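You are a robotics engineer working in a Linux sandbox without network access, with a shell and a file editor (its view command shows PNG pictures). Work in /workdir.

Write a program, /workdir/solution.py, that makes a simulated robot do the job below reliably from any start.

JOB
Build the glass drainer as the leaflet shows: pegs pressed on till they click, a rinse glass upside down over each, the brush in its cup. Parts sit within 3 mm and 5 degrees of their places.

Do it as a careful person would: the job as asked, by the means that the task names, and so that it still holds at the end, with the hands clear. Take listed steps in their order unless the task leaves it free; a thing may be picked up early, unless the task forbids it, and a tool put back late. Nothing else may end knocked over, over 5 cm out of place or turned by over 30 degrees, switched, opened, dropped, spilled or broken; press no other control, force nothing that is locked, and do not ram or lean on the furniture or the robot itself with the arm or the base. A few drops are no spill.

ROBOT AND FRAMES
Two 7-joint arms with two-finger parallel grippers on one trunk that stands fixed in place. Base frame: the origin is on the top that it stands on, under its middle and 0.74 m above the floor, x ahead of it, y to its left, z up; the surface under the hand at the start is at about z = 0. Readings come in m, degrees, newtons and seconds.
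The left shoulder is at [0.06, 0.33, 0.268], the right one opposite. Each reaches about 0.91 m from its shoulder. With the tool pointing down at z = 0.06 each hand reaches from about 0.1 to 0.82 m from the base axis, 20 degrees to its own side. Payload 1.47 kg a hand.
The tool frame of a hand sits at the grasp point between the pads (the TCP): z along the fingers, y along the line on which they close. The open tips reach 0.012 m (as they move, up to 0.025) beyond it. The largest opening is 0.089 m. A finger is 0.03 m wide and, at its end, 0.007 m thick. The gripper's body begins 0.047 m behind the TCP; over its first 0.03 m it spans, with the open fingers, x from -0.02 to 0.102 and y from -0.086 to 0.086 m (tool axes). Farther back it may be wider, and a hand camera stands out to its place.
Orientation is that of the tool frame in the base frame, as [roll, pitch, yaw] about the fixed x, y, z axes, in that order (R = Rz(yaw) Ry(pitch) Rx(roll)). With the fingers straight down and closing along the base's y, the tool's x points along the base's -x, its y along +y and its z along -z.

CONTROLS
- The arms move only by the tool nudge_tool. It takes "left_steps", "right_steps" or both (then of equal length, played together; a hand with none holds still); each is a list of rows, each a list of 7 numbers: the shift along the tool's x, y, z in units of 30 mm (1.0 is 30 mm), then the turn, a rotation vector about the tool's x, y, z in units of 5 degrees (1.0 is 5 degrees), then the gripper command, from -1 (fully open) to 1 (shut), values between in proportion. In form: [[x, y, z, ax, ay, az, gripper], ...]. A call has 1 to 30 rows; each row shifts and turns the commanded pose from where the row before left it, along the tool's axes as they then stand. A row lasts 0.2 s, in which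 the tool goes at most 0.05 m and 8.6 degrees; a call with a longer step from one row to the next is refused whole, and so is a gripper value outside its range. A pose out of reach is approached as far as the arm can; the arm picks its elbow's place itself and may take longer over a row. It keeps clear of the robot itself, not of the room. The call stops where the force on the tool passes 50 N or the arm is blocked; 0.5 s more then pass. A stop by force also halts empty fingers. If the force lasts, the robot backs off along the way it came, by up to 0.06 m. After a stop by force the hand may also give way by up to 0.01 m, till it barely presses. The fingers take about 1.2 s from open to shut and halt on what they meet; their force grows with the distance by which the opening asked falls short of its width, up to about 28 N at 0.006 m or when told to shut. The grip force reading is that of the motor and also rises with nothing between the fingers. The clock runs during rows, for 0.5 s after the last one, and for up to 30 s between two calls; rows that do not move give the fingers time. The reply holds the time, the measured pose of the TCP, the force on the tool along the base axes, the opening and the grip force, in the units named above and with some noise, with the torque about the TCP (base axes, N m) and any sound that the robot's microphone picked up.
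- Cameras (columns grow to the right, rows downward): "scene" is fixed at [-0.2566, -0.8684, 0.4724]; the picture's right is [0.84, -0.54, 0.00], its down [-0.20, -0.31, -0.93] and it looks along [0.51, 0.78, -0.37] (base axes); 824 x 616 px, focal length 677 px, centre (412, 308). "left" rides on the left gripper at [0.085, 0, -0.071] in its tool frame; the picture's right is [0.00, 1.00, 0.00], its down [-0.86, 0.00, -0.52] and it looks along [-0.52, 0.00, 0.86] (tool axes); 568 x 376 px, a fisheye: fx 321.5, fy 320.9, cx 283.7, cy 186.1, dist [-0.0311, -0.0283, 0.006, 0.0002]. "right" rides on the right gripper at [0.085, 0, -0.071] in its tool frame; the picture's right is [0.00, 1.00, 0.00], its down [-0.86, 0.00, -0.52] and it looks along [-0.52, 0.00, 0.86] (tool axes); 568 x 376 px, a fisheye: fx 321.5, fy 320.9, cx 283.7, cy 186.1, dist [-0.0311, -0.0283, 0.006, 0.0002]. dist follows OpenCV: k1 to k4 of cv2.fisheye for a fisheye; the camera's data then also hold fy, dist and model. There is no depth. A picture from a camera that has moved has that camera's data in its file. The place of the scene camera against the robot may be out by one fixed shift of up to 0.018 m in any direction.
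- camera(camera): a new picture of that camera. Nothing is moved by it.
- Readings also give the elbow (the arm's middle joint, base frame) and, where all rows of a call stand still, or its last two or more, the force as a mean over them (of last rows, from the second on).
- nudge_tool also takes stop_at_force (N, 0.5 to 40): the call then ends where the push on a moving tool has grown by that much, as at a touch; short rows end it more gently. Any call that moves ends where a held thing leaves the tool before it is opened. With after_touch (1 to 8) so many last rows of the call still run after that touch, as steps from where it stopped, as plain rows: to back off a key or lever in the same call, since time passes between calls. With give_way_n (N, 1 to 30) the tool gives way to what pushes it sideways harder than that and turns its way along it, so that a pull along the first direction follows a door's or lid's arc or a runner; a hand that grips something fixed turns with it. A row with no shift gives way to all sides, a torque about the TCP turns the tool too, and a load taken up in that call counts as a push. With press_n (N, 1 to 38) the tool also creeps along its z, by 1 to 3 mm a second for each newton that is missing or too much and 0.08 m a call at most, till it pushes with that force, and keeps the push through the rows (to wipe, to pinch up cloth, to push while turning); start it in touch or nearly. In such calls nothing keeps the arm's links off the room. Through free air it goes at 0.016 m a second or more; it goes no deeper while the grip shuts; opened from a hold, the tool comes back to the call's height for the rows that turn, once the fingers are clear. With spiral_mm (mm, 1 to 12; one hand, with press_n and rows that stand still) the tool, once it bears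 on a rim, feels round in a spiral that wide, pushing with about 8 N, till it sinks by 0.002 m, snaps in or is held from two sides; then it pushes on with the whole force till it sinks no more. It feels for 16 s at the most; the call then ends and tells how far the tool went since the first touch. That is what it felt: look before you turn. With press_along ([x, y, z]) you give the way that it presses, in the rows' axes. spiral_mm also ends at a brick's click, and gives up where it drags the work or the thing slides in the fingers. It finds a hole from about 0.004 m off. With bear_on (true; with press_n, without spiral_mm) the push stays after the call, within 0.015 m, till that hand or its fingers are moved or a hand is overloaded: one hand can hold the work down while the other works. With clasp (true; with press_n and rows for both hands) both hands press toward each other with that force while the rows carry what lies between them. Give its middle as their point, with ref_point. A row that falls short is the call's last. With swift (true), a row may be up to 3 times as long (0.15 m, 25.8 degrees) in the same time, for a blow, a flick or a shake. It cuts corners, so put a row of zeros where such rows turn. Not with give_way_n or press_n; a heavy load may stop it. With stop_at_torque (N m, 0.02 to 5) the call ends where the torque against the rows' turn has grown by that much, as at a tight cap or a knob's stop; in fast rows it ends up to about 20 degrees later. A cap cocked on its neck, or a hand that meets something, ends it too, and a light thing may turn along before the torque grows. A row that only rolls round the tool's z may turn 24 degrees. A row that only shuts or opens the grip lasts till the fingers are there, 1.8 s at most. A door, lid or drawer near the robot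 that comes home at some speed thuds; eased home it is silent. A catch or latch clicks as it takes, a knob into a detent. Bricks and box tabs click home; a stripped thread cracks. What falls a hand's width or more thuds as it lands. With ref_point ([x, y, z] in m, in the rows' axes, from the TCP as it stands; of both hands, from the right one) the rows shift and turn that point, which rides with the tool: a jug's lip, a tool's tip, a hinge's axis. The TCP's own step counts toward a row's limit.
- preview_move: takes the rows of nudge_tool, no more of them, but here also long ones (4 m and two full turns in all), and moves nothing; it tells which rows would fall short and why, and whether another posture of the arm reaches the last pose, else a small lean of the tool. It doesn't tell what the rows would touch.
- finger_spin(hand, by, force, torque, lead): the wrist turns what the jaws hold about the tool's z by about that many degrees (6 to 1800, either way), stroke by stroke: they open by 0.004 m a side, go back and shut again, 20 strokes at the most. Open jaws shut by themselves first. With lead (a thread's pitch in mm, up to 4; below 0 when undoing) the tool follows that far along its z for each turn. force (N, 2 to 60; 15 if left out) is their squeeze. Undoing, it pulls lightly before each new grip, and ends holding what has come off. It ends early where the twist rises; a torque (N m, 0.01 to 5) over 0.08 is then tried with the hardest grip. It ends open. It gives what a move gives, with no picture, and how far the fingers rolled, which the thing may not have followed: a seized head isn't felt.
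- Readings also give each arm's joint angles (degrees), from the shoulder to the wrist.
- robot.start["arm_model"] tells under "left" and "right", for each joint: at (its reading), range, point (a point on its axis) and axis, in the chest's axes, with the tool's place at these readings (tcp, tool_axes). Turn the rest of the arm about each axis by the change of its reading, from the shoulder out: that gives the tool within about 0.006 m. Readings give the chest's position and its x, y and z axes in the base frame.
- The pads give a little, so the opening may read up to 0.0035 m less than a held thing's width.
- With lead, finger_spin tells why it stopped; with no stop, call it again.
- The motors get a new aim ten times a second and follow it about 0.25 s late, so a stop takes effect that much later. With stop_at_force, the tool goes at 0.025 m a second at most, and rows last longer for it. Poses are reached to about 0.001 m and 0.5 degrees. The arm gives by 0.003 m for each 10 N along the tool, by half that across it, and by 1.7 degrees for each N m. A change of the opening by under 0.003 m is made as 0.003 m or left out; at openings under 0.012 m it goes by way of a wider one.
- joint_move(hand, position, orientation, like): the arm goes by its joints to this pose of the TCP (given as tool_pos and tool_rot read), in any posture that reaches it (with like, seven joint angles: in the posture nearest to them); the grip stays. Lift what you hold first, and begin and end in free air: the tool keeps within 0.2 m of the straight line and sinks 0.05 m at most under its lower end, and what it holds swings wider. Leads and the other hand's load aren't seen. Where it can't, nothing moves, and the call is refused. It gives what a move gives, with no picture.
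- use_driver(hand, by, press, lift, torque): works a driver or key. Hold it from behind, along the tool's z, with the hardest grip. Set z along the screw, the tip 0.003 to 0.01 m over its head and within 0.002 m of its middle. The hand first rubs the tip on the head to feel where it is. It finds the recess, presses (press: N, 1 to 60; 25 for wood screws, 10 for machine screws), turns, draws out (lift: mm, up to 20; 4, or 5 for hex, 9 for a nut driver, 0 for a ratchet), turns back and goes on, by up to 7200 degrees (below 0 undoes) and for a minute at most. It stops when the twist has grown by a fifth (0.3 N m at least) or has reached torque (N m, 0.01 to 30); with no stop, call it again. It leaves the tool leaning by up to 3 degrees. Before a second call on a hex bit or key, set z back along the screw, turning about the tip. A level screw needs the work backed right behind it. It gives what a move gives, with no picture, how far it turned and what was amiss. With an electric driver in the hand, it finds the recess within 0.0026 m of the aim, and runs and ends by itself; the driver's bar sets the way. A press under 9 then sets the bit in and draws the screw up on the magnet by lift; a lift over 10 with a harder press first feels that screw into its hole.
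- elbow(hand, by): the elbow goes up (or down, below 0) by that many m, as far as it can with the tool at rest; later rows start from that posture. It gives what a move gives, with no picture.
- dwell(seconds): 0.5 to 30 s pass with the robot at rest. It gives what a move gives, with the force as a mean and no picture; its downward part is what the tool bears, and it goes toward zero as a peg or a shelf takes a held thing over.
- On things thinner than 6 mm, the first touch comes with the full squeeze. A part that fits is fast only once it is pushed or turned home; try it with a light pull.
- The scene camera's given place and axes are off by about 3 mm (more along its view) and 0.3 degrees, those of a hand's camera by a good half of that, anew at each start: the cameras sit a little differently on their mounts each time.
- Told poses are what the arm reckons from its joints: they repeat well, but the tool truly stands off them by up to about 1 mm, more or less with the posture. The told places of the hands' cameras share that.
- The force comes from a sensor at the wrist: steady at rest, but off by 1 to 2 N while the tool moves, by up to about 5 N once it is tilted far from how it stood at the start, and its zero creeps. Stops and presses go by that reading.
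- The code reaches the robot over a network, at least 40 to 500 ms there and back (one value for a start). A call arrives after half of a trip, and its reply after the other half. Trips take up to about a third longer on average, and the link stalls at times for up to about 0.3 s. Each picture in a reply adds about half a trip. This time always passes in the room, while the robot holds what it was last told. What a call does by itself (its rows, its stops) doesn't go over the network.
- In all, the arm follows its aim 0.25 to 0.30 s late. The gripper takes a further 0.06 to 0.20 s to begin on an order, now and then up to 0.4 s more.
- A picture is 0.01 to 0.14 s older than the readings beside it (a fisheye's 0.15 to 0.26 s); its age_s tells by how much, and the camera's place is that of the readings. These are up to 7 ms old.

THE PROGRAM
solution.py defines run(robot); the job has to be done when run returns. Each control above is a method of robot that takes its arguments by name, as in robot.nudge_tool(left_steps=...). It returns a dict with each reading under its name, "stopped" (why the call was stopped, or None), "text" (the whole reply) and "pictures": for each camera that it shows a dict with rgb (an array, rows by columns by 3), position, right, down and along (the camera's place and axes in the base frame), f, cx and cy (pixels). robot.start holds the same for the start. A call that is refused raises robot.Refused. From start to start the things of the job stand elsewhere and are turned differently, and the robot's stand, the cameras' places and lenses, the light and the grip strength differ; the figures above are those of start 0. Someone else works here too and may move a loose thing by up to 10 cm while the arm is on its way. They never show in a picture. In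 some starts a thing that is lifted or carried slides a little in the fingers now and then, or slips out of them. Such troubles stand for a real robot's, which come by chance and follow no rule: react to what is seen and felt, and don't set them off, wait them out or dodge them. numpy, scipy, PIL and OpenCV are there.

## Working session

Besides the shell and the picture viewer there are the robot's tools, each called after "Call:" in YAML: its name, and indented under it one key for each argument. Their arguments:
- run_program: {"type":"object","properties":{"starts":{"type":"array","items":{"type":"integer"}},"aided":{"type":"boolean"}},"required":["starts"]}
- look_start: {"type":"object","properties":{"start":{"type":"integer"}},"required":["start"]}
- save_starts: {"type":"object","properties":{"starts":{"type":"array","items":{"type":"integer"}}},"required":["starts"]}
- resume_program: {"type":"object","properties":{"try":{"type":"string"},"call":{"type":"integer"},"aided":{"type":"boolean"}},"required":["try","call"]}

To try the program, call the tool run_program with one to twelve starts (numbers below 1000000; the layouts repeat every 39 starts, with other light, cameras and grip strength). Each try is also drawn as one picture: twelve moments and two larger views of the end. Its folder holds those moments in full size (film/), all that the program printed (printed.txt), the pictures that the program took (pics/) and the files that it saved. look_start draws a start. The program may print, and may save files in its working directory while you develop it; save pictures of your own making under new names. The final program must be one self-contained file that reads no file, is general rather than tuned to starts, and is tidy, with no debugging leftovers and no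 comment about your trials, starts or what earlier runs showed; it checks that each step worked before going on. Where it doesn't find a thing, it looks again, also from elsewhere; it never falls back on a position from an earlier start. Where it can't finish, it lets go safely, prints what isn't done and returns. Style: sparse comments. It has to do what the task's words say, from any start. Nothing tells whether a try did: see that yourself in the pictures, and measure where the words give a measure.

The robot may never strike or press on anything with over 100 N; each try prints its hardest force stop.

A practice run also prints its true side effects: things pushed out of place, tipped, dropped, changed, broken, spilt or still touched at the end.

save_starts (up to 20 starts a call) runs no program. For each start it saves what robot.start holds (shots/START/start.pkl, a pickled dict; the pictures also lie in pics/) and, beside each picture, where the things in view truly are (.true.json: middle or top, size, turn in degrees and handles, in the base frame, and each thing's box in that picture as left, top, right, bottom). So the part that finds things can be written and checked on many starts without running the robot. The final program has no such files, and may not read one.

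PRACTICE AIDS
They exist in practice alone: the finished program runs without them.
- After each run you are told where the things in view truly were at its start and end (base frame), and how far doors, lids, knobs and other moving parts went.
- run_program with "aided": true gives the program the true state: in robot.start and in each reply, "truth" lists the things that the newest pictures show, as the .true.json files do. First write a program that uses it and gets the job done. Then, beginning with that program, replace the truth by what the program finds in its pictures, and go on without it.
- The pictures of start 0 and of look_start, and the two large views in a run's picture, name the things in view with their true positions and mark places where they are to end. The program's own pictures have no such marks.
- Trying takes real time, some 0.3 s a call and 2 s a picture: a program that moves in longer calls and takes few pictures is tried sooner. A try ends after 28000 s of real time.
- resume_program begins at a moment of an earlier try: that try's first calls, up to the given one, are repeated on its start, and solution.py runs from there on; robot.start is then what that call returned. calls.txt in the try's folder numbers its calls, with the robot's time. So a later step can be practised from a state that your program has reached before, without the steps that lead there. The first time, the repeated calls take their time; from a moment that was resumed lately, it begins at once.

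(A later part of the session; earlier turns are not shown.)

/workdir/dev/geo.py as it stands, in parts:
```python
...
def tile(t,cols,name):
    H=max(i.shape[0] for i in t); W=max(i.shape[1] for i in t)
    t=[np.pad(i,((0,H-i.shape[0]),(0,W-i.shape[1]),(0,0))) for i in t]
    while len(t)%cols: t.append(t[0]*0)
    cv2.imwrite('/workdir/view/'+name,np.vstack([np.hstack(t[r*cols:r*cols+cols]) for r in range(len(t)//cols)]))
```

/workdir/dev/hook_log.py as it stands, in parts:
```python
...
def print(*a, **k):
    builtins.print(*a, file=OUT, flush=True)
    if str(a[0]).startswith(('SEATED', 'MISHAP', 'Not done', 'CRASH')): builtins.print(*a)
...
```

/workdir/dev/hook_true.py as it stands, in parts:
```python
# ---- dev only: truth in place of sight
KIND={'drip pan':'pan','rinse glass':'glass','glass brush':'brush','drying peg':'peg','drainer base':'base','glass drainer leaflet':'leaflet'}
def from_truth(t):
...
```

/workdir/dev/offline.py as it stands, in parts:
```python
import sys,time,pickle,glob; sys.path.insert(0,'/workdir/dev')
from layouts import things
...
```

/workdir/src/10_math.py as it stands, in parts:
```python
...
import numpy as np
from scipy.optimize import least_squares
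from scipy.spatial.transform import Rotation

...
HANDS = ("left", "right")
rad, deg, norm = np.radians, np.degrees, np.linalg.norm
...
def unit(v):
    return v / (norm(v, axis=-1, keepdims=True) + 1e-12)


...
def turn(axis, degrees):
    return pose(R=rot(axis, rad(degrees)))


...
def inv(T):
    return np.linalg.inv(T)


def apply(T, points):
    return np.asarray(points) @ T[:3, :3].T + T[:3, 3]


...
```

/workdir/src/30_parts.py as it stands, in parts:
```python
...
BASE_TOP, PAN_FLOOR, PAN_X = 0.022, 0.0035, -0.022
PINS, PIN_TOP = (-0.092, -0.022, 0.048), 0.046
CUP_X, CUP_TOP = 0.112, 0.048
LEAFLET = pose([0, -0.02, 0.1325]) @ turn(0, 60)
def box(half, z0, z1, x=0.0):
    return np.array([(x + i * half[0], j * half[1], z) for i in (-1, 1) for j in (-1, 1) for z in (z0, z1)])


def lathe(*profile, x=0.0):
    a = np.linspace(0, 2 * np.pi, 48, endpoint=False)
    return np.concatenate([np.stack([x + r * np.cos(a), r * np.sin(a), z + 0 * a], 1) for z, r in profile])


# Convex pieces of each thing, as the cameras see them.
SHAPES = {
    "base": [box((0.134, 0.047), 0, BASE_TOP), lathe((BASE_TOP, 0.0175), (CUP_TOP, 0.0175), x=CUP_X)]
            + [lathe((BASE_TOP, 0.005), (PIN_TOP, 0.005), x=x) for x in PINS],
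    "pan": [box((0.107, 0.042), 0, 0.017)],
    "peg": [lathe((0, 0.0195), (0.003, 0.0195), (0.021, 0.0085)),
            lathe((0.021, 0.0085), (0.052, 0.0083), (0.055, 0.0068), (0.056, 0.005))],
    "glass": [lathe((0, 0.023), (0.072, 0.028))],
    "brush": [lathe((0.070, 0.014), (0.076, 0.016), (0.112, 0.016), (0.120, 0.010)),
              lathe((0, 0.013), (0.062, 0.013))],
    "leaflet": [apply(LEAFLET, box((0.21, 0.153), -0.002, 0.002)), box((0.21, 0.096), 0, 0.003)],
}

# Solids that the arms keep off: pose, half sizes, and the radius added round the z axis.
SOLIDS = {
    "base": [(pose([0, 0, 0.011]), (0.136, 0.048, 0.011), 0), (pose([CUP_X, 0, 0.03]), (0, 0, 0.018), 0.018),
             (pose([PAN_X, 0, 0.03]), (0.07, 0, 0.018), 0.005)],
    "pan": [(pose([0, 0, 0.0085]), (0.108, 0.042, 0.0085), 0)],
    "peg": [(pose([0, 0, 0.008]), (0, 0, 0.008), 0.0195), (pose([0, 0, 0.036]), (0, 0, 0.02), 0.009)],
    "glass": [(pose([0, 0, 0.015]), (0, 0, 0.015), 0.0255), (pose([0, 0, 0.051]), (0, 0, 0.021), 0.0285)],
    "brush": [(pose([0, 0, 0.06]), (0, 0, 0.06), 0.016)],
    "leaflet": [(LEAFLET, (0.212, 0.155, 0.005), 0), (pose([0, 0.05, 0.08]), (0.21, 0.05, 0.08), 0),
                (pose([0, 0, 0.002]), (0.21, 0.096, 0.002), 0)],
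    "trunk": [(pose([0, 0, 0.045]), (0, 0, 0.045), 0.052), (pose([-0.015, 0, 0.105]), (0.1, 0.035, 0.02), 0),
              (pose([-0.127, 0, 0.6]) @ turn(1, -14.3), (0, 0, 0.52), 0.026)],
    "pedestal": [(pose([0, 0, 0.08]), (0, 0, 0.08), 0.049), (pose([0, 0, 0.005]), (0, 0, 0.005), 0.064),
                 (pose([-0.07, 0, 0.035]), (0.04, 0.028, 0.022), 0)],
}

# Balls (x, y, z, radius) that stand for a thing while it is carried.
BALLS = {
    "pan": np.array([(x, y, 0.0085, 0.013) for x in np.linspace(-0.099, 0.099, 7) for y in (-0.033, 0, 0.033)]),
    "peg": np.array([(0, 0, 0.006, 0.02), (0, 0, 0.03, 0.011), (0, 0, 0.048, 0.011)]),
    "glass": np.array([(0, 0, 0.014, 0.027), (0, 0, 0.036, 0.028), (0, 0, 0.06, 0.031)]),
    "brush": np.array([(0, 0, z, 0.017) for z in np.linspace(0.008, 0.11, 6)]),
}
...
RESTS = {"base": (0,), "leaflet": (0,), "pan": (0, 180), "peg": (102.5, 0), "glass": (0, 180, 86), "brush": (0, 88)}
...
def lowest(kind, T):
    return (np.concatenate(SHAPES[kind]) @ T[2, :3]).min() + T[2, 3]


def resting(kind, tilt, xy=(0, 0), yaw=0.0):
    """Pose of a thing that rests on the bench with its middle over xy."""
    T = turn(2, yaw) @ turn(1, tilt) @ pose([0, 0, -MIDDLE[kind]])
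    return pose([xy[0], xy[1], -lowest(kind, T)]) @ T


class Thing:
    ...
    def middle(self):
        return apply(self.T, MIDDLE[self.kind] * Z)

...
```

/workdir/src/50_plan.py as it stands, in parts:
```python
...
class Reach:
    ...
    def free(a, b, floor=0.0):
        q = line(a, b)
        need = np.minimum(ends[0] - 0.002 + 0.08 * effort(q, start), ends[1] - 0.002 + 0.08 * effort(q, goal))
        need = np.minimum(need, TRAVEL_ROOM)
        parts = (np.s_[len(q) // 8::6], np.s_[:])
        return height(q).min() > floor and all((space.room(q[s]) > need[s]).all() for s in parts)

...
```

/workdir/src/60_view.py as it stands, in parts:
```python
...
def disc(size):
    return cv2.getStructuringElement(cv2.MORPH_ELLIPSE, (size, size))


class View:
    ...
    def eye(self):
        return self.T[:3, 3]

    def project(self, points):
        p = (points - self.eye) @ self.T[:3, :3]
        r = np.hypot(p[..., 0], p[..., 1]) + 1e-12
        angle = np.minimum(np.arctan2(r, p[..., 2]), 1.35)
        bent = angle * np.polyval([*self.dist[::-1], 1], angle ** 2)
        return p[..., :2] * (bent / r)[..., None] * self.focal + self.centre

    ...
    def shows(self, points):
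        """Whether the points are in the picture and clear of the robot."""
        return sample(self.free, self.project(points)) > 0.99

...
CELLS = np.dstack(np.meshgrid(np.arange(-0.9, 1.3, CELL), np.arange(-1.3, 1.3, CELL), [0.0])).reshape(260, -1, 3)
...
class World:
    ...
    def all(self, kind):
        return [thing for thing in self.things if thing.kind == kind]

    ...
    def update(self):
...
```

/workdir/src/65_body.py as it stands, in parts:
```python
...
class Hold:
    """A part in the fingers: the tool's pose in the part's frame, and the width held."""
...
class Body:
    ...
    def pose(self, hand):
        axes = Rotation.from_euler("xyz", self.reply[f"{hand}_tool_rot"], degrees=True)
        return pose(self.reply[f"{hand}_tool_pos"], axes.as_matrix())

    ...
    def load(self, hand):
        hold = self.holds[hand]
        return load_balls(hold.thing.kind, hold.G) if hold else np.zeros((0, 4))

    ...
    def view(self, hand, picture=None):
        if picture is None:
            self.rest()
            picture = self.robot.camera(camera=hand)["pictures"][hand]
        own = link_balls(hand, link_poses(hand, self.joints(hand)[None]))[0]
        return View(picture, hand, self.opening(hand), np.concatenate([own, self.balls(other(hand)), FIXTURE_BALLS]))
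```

```bash
cd /workdir; cat > dev/data.py <<'E'
import os, sys, glob, json, pickle, numpy as np, cv2
os.environ['OMP_NUM_THREADS']='1'
NS={}
exec(''.join(open(f).read() for f in sorted(glob.glob('/workdir/src/*.py'))),NS)
globals().update(NS)
KIND={'drip pan':'pan','rinse glass':'glass','glass brush':'brush','drying peg':'peg','drainer base':'base','glass drainer leaflet':'leaflet'}
RUNS=['007_start2','011_start2','011_start0','011_start29','014_start0','014_start29','014_start16','014_start20','014_start21','014_start7']
def from_truth(t):
    k=KIND[t['name']]; tilt=min(RESTS[k],key=lambda r:abs(r-t['tilt']))
    if k=='leaflet': return Thing(k,pose([*t['centre'][:2],0])@turn(2,t['yaw']))
    n=Thing(k,resting(k,tilt,t['centre'][:2],t['yaw'] if tilt not in (0,180) or k in('base','pan') else 0))
    n.up=t['centre'][2]-n.middle[2]
    if abs(n.up)>.003 and k!='base': n.T=pose(n.up*Z)@n.T
    return n
class FakeRobot:
    def __init__(s,r): s.start=r
def entries(run):
    L=pickle.load(open(f'/workdir/runs/{run}/log.pkl','rb'))
    fs=sorted((f for f in glob.glob(f'/workdir/runs/{run}/pics/*.png') if 'scene' not in f), key=lambda f:(int(os.path.basename(f).split('_')[0]),f))
    if len(fs)==len(L)+2: fs=fs[2:]
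    assert len(fs)==len(L),(run,len(fs),len(L))
    for l,f in zip(L,fs):
        assert l['hand'] in f,(l['hand'],f)
        l['file']=f
    return L
def picture(f):
    d=json.load(open(f[:-4]+'.json')); d['rgb']=cv2.imread(f)[...,::-1].copy(); return d
def body_of(l):
    b=Body.__new__(Body); b.reply=l['reply']; b.holds={h:x and Hold(Thing(x[0],np.eye(4)),x[1],x[2]) for h,x in (l.get('holds') or dict.fromkeys(HANDS)).items()}
    return b
def view_of(l):
    v=body_of(l).view(l['hand'],picture(l['file'])); v.log=l; v.name=l['file'].split('/')[-3][4:]+'/'+os.path.basename(l['file'])[:-4]
    v.truth=[from_truth(t) for t in (l.get('truth') or []) if t['name'] in KIND]
    return v
def start_views(s):
    r=pickle.load(open(f'/workdir/shots/{s}/start.pkl','rb')); out=[]
    for h in HANDS:
        v=body_of(dict(reply=r)).view(h,r['pictures'][h]); v.name=f'{s}/{h}'; out.append(v)
    return out
def show(v,gamma=.75): return (255*(v.rgb[...,::-1]/255.)**gamma).astype(np.uint8).copy()
def tile(t,cols,name):
    H=max(i.shape[0] for i in t); W=max(i.shape[1] for i in t)
    t=[np.pad(i if i.ndim==3 else np.dstack([i]*3),((0,H-i.shape[0]),(0,W-i.shape[1]),(0,0))) for i in t]
    while len(t)%cols: t.append(t[0]*0)
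    cv2.imwrite('/workdir/view/'+name,np.vstack([np.hstack(t[r*cols:r*cols+cols]) for r in range(len(t)//cols)]))
def label(im,s): cv2.putText(im,s,(5,16),0,.5,(0,255,255),1); return im
E
cat > /tmp/a.py <<'E'
import sys; sys.path.insert(0,'/workdir/dev')
from data import *
for r in RUNS:
    try: print(r,len(entries(r)), entries(r)[0].keys())
    except Exception as e: print(r,'ERR',repr(e))
L=entries('014_start0')
tile([label(show(view_of(l)),str(l['n'])) for l in L[4:16]],3,'a.jpg')
tile([label(show(view_of(l)),str(l['n'])) for l in L if l['n'] in (65,73,78,91,99,122,133,298,323,337,443,460)],3,'b.jpg')
E
python3 /tmp/a.py
```

```text
007_start2 35 dict_keys(['n', 'hand', 'reply', 'truth', 'who', 'holds', 'things', 'file'])
011_start2 47 dict_keys(['n', 'hand', 'reply', 'truth', 'who', 'holds', 'things', 'file'])
011_start0 20 dict_keys(['n', 'hand', 'reply', 'truth', 'who', 'holds', 'things', 'file'])
011_start29 12 dict_keys(['n', 'hand', 'reply', 'truth', 'who', 'holds', 'things', 'file'])
014_start0 78 dict_keys(['n', 'hand', 'reply', 'truth', 'who', 'holds', 'things', 'file'])
014_start29 29 dict_keys(['n', 'hand', 'reply', 'truth', 'who', 'holds', 'things', 'file'])
014_start16 40 dict_keys(['n', 'hand', 'reply', 'truth', 'who', 'holds', 'things', 'file'])
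014_start20 45 dict_keys(['n', 'hand', 'reply', 'truth', 'who', 'holds', 'things', 'file'])
014_start21 50 dict_keys(['n', 'hand', 'reply', 'truth', 'who', 'holds', 'things', 'file'])
014_start7 36 dict_keys(['n', 'hand', 'reply', 'truth', 'who', 'holds', 'things', 'file'])
```

View /workdir/view/a.jpg

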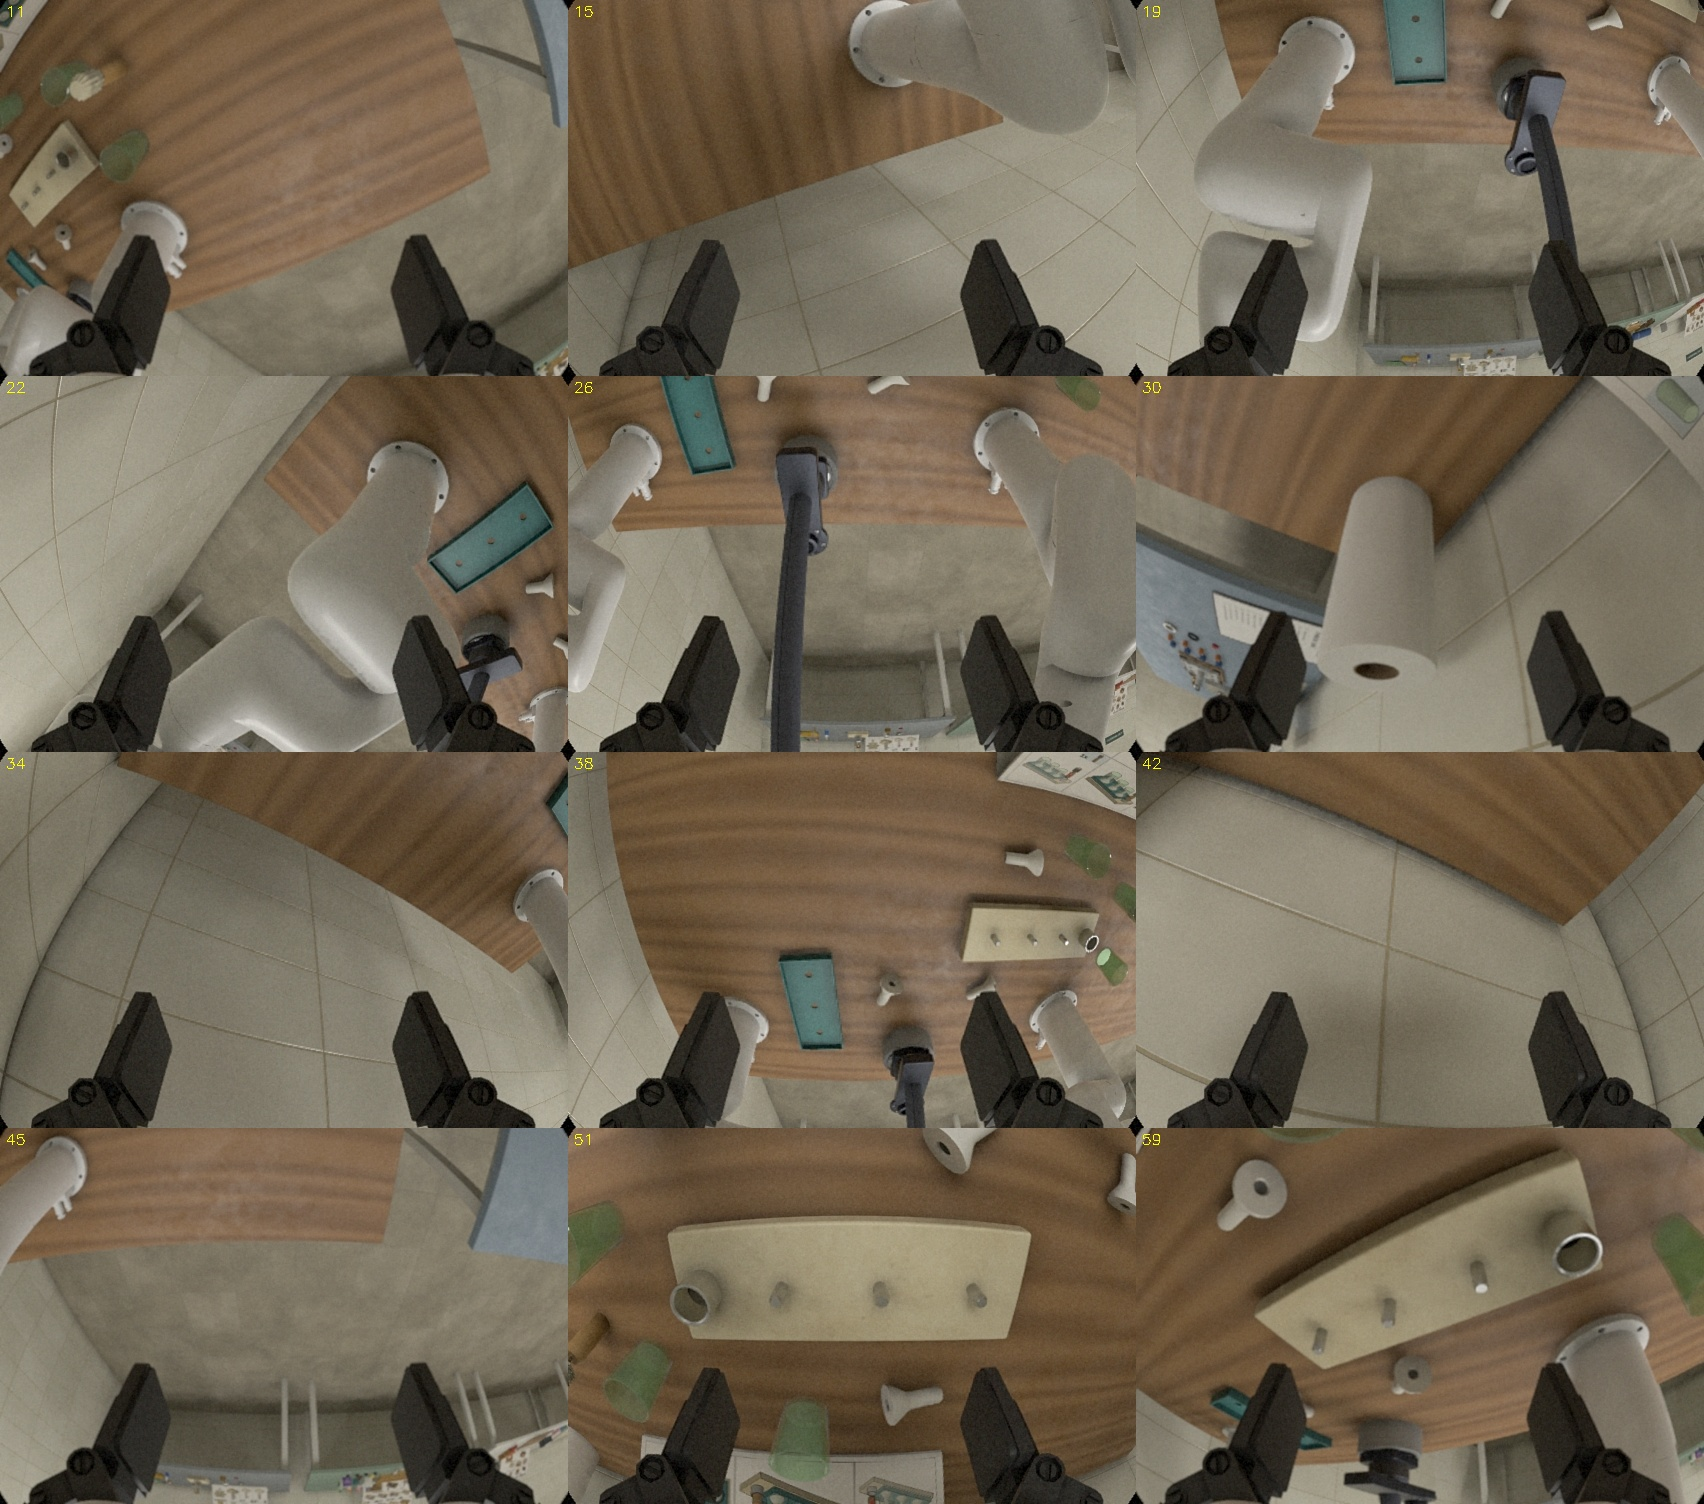

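View /workdir/view/b.jpg

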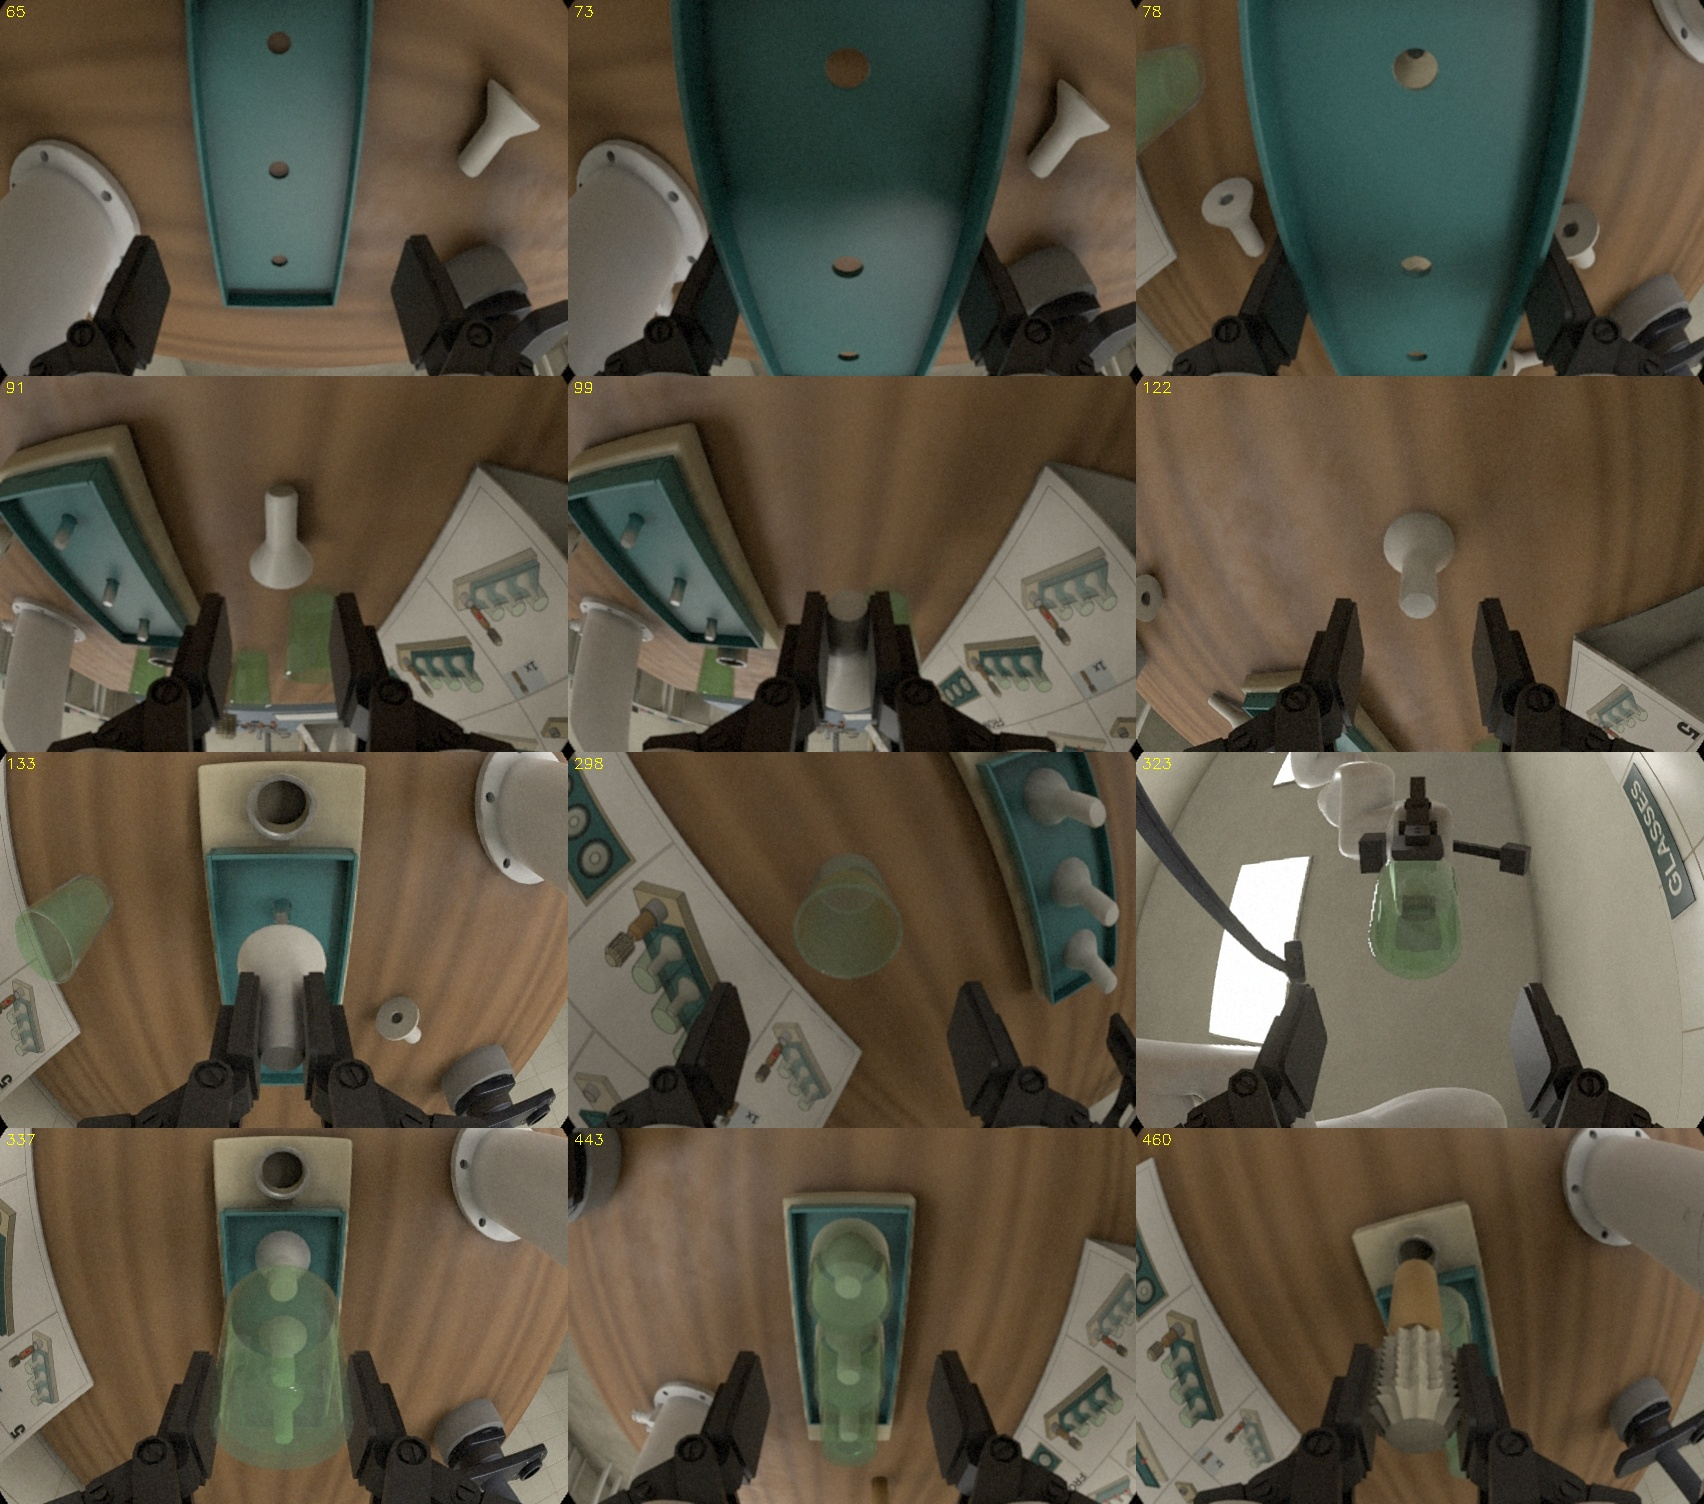

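```bash
cd /workdir; cat > /tmp/a.py <<'E'
import sys; sys.path.insert(0,'/workdir/dev')
from data import *
import json
def mask(v,t,pieces=None):
    m=np.zeros(v.rgb.shape[:2],np.uint8)
    for i,p in enumerate(SHAPES[t.kind]):
        if pieces is not None and i not in pieces: continue
        if len(p)==8: p=np.concatenate([np.linspace(a,b,8) for a in p for b in p])
        P=apply(t.T,p)
        if ((P-v.eye)@v.T[:3,2]).min()<0.01: continue
        cv2.fillConvexPoly(m,cv2.convexHull(np.round(v.project(P)).astype(np.int32)),1)
    return m
V=[]
for r in RUNS:
    for l in entries(r):
        if not any(l['holds'].values()) and l['who'][1] in('begin','look','confirm'): V.append(view_of(l))
import glob
for s in range(39):
    for v in start_views(s):
        f=glob.glob(f'shots/{s}/pics/*{v.hand}.true.json')
        tr=json.load(open(f[0])); tr=tr if isinstance(tr,list) else tr['things']
        v.truth=[from_truth(t) for t in tr if t['name'] in KIND]; V.append(v)
D={}; tones=[]
rng=np.random.default_rng(0)
for v in V:
    tone,wood=v.wood()
    if tone is None: continue
    tones.append(tone)
    F=np.dstack([v.chroma,v.light])
    ms=[mask(v,t) for t in v.truth]; tot=np.sum(ms,0) if ms else np.zeros_like(wood)
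    def add(k,m):
        y,x=np.nonzero(m&(v.free>0))
        if len(y)>20:
            i=rng.integers(len(y),size=60); D.setdefault(k,[]).append(np.hstack([F[y[i],x[i]],np.tile(tone,(60,1))]))
    for t,m in zip(v.truth,ms):
        if getattr(t,'up',0)>.005 and t.kind!='base' or t.kind=='leaflet': continue
        if t.kind=='base' and any(x.kind=='pan' and x.up>.005 for x in v.truth): continue
        for k,pc in ([('head',[0]),('handle',[1])] if t.kind=='brush' else [(t.kind,None)]):
            mm=mask(v,t,pc)
            if k=='handle': mm&=1-mask(v,t,[0])
            add(k,(cv2.erode(mm,disc(7))>0)&(tot==1))
    cells=CELLS[::1,::1].reshape(-1,3)
    add('wood',(cv2.erode(cv2.morphologyEx(wood.astype(np.uint8),cv2.MORPH_CLOSE,disc(25)),disc(9))>0)&(cv2.dilate((tot>0).astype(np.uint8),disc(11))==0))
D={k:np.concatenate(x) for k,x in D.items()}
pickle.dump(D,open('/tmp/col.pkl','wb'))
print(np.percentile(tones,[1,10,50,90,99],axis=0).round(2))
col=dict(wood=(40,90,160),base=(0,255,255),pan=(255,200,0),peg=(255,255,255),glass=(0,255,0),head=(255,0,255),handle=(0,0,255))
ims=[]
for (i,j,sx,sy) in ((0,1,500,500),(0,2,500,200),(1,2,500,200)):
    im=np.zeros((620,800,3),np.uint8)
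    for k,x in D.items():
        d=x[:,:3]-x[:,3:]; d=d[rng.integers(len(d),size=4000)]
        u=(d[:,i]*sx+600).astype(int).clip(0,799); w=(-d[:,j]*sy+(150 if j==1 else 350)).astype(int).clip(0,619)
        im[w,u]=col[k]
    for g in np.arange(-1.2,.5,.2):
        cv2.putText(im,'%.1f'%g,(int(g*sx+600),612),0,.4,(200,200,200)); 
    for g in np.arange(-1.2,1.7,.2): cv2.putText(im,'%.1f'%g,(2,int(-g*sy+(150 if j==1 else 350))),0,.4,(200,200,200))
    ims.append(im)
tile(ims,2,'a.png')
for k,x in D.items(): print(k,len(x),np.percentile(x[:,:3]-x[:,3:],[5,25,50,75,95],axis=0).T.round(2).tolist())
E
python3 /tmp/a.py
```

```text
[[0.29 0.38 3.71]
 [0.31 0.44 3.94]
 [0.34 0.51 4.1 ]
 [0.39 0.57 4.34]
 [0.44 0.65 4.46]]
pan 8880 [[-1.0, -0.92, -0.86, -0.77, -0.56], [-0.46, -0.44, -0.42, -0.37, -0.24], [-0.64, -0.11, 0.15, 0.31, 0.48]]
glass 24180 [[-0.53, -0.45, -0.35, -0.28, -0.19], [-0.14, -0.04, 0.01, 0.09, 0.2], [-0.15, -0.0, 0.09, 0.19, 0.47]]
peg 30780 [[-0.3, -0.28, -0.27, -0.25, -0.19], [-0.4, -0.37, -0.35, -0.3, -0.19], [0.02, 0.42, 0.62, 0.78, 0.95]]
base 8460 [[-0.25, -0.24, -0.23, -0.22, -0.14], [-0.24, -0.21, -0.19, -0.17, -0.05], [-0.18, 0.49, 0.67, 0.79, 0.93]]
wood 20880 [[-0.07, -0.02, -0.0, 0.01, 0.03], [-0.17, -0.06, -0.01, 0.03, 0.09], [-0.28, -0.09, 0.03, 0.15, 0.34]]
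head 5940 [[-0.27, -0.25, -0.23, -0.2, -0.11], [-0.26, -0.23, -0.19, -0.13, 0.01], [-0.37, -0.04, 0.27, 0.59, 0.87]]
handle 6420 [[-0.04, -0.02, 0.0, 0.03, 0.1], [0.05, 0.12, 0.17, 0.25, 0.42], [-0.66, -0.3, -0.12, 0.05, 0.23]]
```

View /workdir/view/a.png

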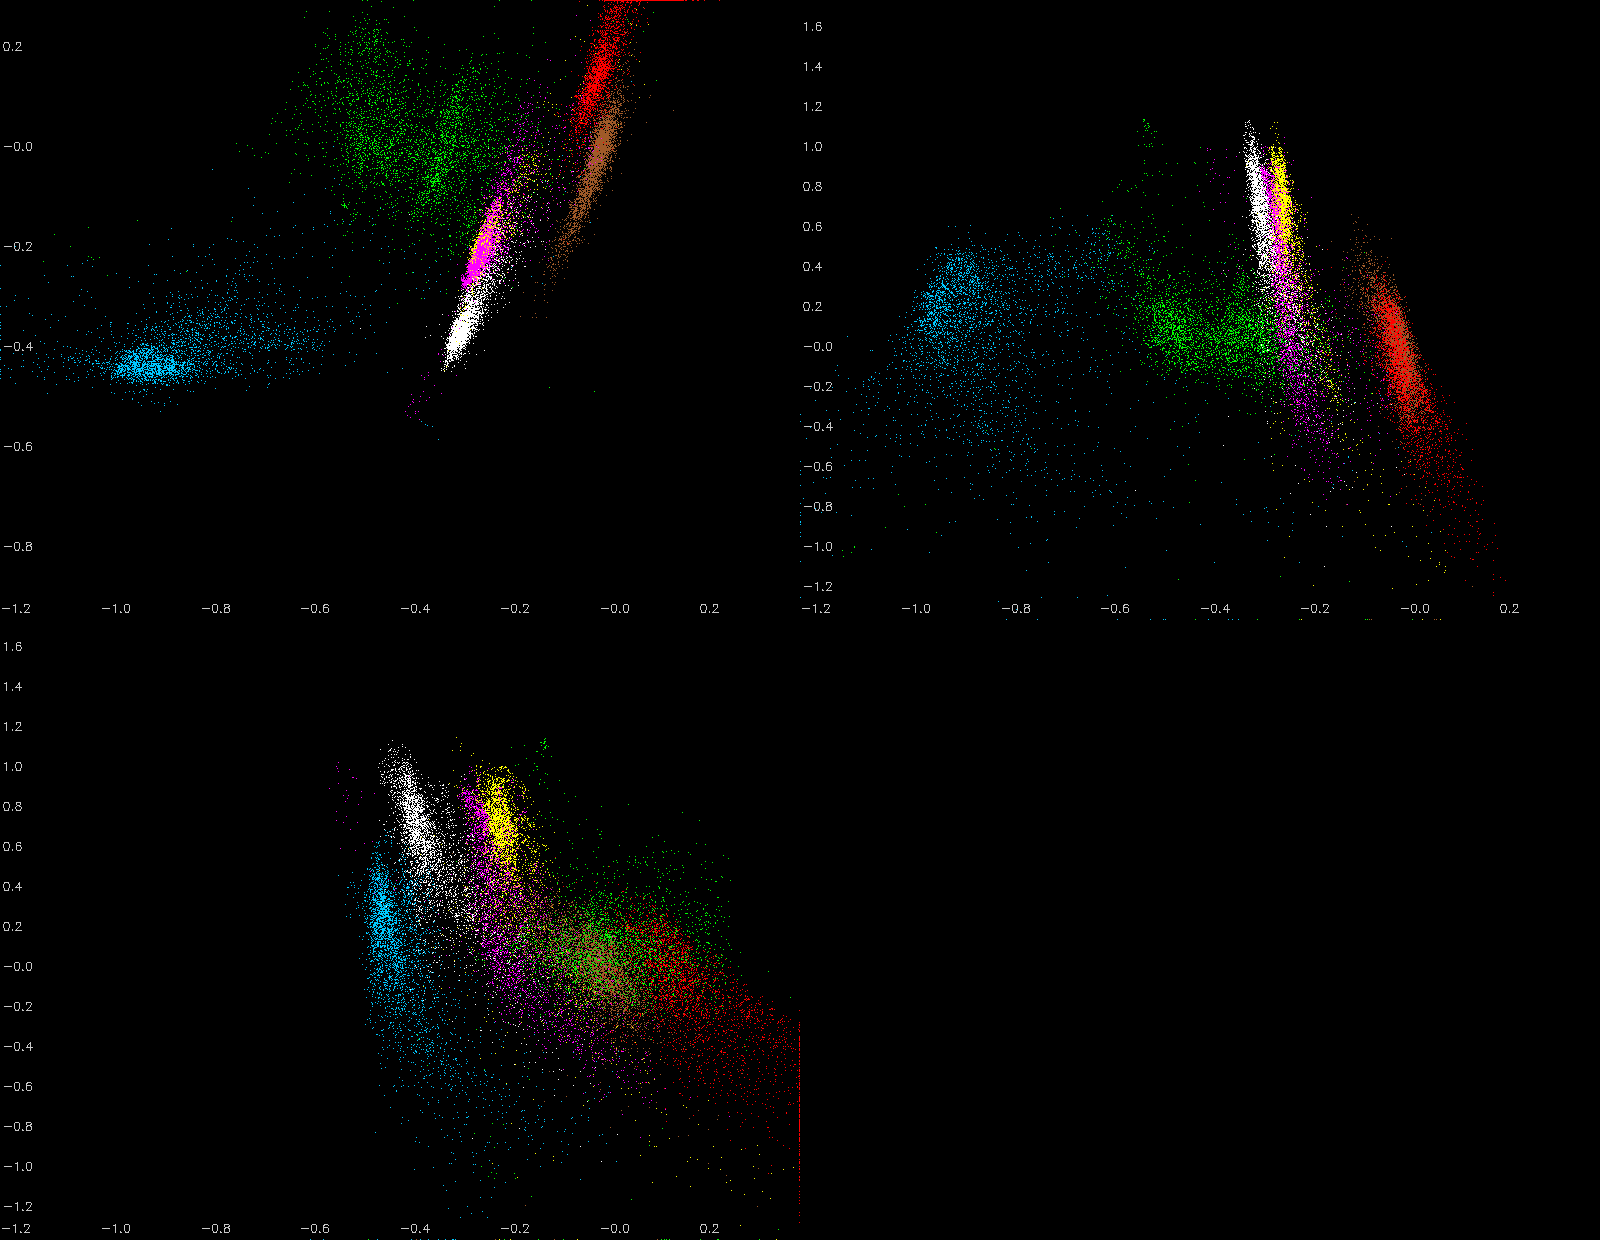

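```bash
cd /workdir; cat > /tmp/a.py <<'E'
import sys; sys.path.insert(0,'/workdir/dev')
from data import *
for r in ['014_start0','014_start21','014_start7']:
    for h in HANDS:
        T=np.array([t for l in entries(r) if l['hand']==h for t in [view_of(l).wood()[0]] if t is not None])
        print(r,h,len(T),np.percentile(T,[5,50,95],axis=0).T.round(3).tolist())
def cls(v):
    tone=v.wood()[0]
    d=v.chroma-tone[:2]; u=-(d[...,0]-.35*d[...,1]); b=d[...,1]
    s=lambda x:np.clip(x+.5,0,1)
    solid=s((u-.075)/.08); vivid=s((u-.23)/.08); blue=s((-b-.22)/.15)*s((u-.35)/.15)
    im=np.dstack([solid*(1-vivid)+blue,solid*(1-blue),solid*(1-vivid)])*255
    im[...,0]*=1-solid*(1-vivid)*s((b+.27)/.1)
    im=im*(.4+.6*v.free[...,None])
    return im.clip(0,255).astype(np.uint8)
noise=[]
for s in range(39):
    for v in start_views(s):
        g=v.rgb.astype(np.float32); w=v.wood()[1]
        if w.sum()>1000: noise.append((np.std((g-cv2.blur(g,(3,3)))[w][:,1])/np.median(g[w][:,1]),s,v))
noise.sort(key=lambda n:-n[0]); print([(round(float(n[0]),3),n[1]) for n in noise[::6]])
vs=[n[2] for n in noise[:3]]+[noise[-1][2]]+[view_of(l) for l in entries('014_start0') if l['n'] in (11,133,337,443,460,78)]
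t=[]
for v in vs: t+=[label(show(v),v.name),cls(v)]
tile(t,4,'a.jpg')
E
python3 /tmp/a.py
```

```text
014_start0 left 43 [[0.312, 0.326, 0.333], [0.434, 0.483, 0.503], [3.922, 4.044, 4.232]]
014_start0 right 32 [[0.32, 0.334, 0.345], [0.441, 0.498, 0.528], [3.783, 3.91, 4.137]]
014_start21 left 37 [[0.405, 0.432, 0.45], [0.532, 0.592, 0.661], [3.958, 4.056, 4.234]]
014_start21 right 13 [[0.328, 0.365, 0.368], [0.443, 0.571, 0.595], [3.896, 4.061, 4.236]]
014_start7 left 19 [[0.303, 0.347, 0.365], [0.407, 0.518, 0.581], [3.87, 4.114, 4.263]]
014_start7 right 17 [[0.321, 0.341, 0.347], [0.472, 0.508, 0.55], [3.994, 4.206, 4.415]]
[(0.057, 20), (0.037, 7), (0.034, 15), (0.033, 15), (0.031, 3), (0.03, 24), (0.026, 21), (0.024, 7), (0.023, 14), (0.022, 34), (0.02, 37), (0.017, 32), (0.015, 35)]
```

View /workdir/view/a.jpg

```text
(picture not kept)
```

```bash
cd /workdir; cp -r src /tmp/src_ctx2; python3 - <<'E'
import re
s=open('src/10_math.py').read()
s=s.replace("from scipy.optimize import least_squares\n","from scipy.spatial import ConvexHull\n")
open('src/10_math.py','w').write(s)
s=open('src/30_parts.py').read()
a=s.index("def lathe"); b=s.index("# Solids that the arms keep off")
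s=s[:a]+'''def lathe(*profile, x=0.0):
    a = np.linspace(0, 2 * np.pi, 32, endpoint=False)
    return np.concatenate([np.stack([x + r * np.cos(a), r * np.sin(a), z + 0 * a], 1) for z, r in profile])


class Piece:
    """A convex piece of a thing as the cameras see it, or a hole in it."""

    def __init__(self, colour, points, hole=False):
        hull = ConvexHull(points)
        self.colour, self.points, self.hole = colour, points, hole
        self.centre = points.mean(0)
        self.radius = norm(points - self.centre, axis=1).max()
        self.planes = hull.equations
        face, corner = np.nonzero(hull.neighbors > np.arange(len(hull.neighbors))[:, None])
        self.faces = np.array([face, hull.neighbors[face, corner]])
        self.edges = points[[hull.simplices[face, (corner + i) % 3] for i in (1, 2)]]

    def outline(self, eye, spacing):
        """Points of the outline seen from the eye, and the way out at each."""
        facing = self.planes[:, :3] @ eye + self.planes[:, 3] > 0
        a, b = self.edges[:, facing[self.faces[0]] != facing[self.faces[1]]]
        lengths = norm(np.cross(b - a, unit(a - eye)), axis=1)
        ends = np.cumsum(lengths)
        at = np.arange(0.5 * spacing, lengths.sum(), spacing)
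        k = np.searchsorted(ends, at)
        points = b[k] + (a - b)[k] * ((ends[k] - at) / lengths[k])[:, None]
        out = unit(np.cross((b - a)[k], points - eye))
        return points, out * np.sign(((points - self.centre) * out).sum(1))[:, None] * (-1 if self.hole else 1)

    def met(self, eye, rays):
        """At what multiple of each ray from the eye the piece is met; infinite where it is missed."""
        at = np.full(len(rays), np.inf)
        near = norm(np.cross(unit(rays), self.centre - eye), axis=1) < self.radius
        slope = rays[near] @ self.planes[:, :3].T + 1e-12
        t = -(self.planes[:, :3] @ eye + self.planes[:, 3]) / slope
        enter, leave = np.where(slope < 0, t, 0).max(1), np.where(slope > 0, t, np.inf).min(1)
        at[near] = np.where(enter < leave, enter, np.inf)
        return at


SHAPES = {
    "base": [Piece("pale", box((0.135, 0.048), 0, BASE_TOP)),
             Piece("pale", lathe((BASE_TOP, 0.0175), (CUP_TOP, 0.0175), x=CUP_X))],
    "pan": [Piece("teal", box((0.108, 0.042), 0, 0.017))]
           + [Piece("teal", lathe((0.0015, 0.0056), (0.002, 0.0056), x=x - PAN_X), hole=True) for x in PINS],
    "peg": [Piece("pale", lathe((0, 0.0195), (0.003, 0.0195), (0.021, 0.0085))),
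            Piece("pale", lathe((0.021, 0.0085), (0.052, 0.0083), (0.055, 0.0068), (0.056, 0.005)))],
    "glass": [Piece("green", lathe((0, 0.023), (0.072, 0.028)))],
    "brush": [Piece("pale", lathe((0.070, 0.014), (0.076, 0.016), (0.112, 0.016), (0.120, 0.010))),
              Piece("tan", lathe((0, 0.013), (0.062, 0.013)))],
    "leaflet": [Piece("solid", apply(LEAFLET, box((0.21, 0.153), -0.002, 0.002))),
                Piece("solid", box((0.21, 0.096), 0, 0.003))],
}

'''+s[b:]
s=s.replace("(np.concatenate(SHAPES[kind]) @ T[2, :3]).min()","min((piece.points @ T[2, :3]).min() for piece in SHAPES[kind])")
open('src/30_parts.py','w').write(s)
E
cat >> dev/data.py <<'E'
def draw(v,things,sc=1,im=None,col=(0,0,255)):
    im=cv2.resize(show(v),None,fx=sc,fy=sc,interpolation=cv2.INTER_CUBIC) if im is None else im
    for t in things:
        eye=apply(inv(t.T),v.eye)
        for p in SHAPES[t.kind]:
            P,_=p.outline(eye,norm(eye-p.centre)*.012)
            for u in (v.project(apply(t.T,P))+.5)*sc-.5: cv2.circle(im,tuple(np.round(u).astype(int).tolist()),1,col,-1 if sc>1 else 0)
    return im
E
cat > /tmp/a.py <<'E'
import sys; sys.path.insert(0,'/workdir/dev')
from data import *
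vs=[]
for r in ['014_start0','014_start7','014_start20','014_start16']:
    for l in entries(r):
        v=view_of(l)
        for t in v.truth:
            if t.kind=='leaflet':
                back=apply(t.T,np.array([(x,.096,z) for x in(-.21,.21) for z in (0,.1)])); e=apply(inv(t.T),v.eye)
                if (v.shows(back[:2]).all() and e[0]<-.25) or (v.shows(back[2:]).all() and e[0]>.25): vs.append(v)
print(len(vs))
tile([label(draw(v,v.truth),v.name) for v in vs[::max(1,len(vs)//9)][:9]],3,'a.jpg')
E
python3 /tmp/a.py
```

```text
8
```

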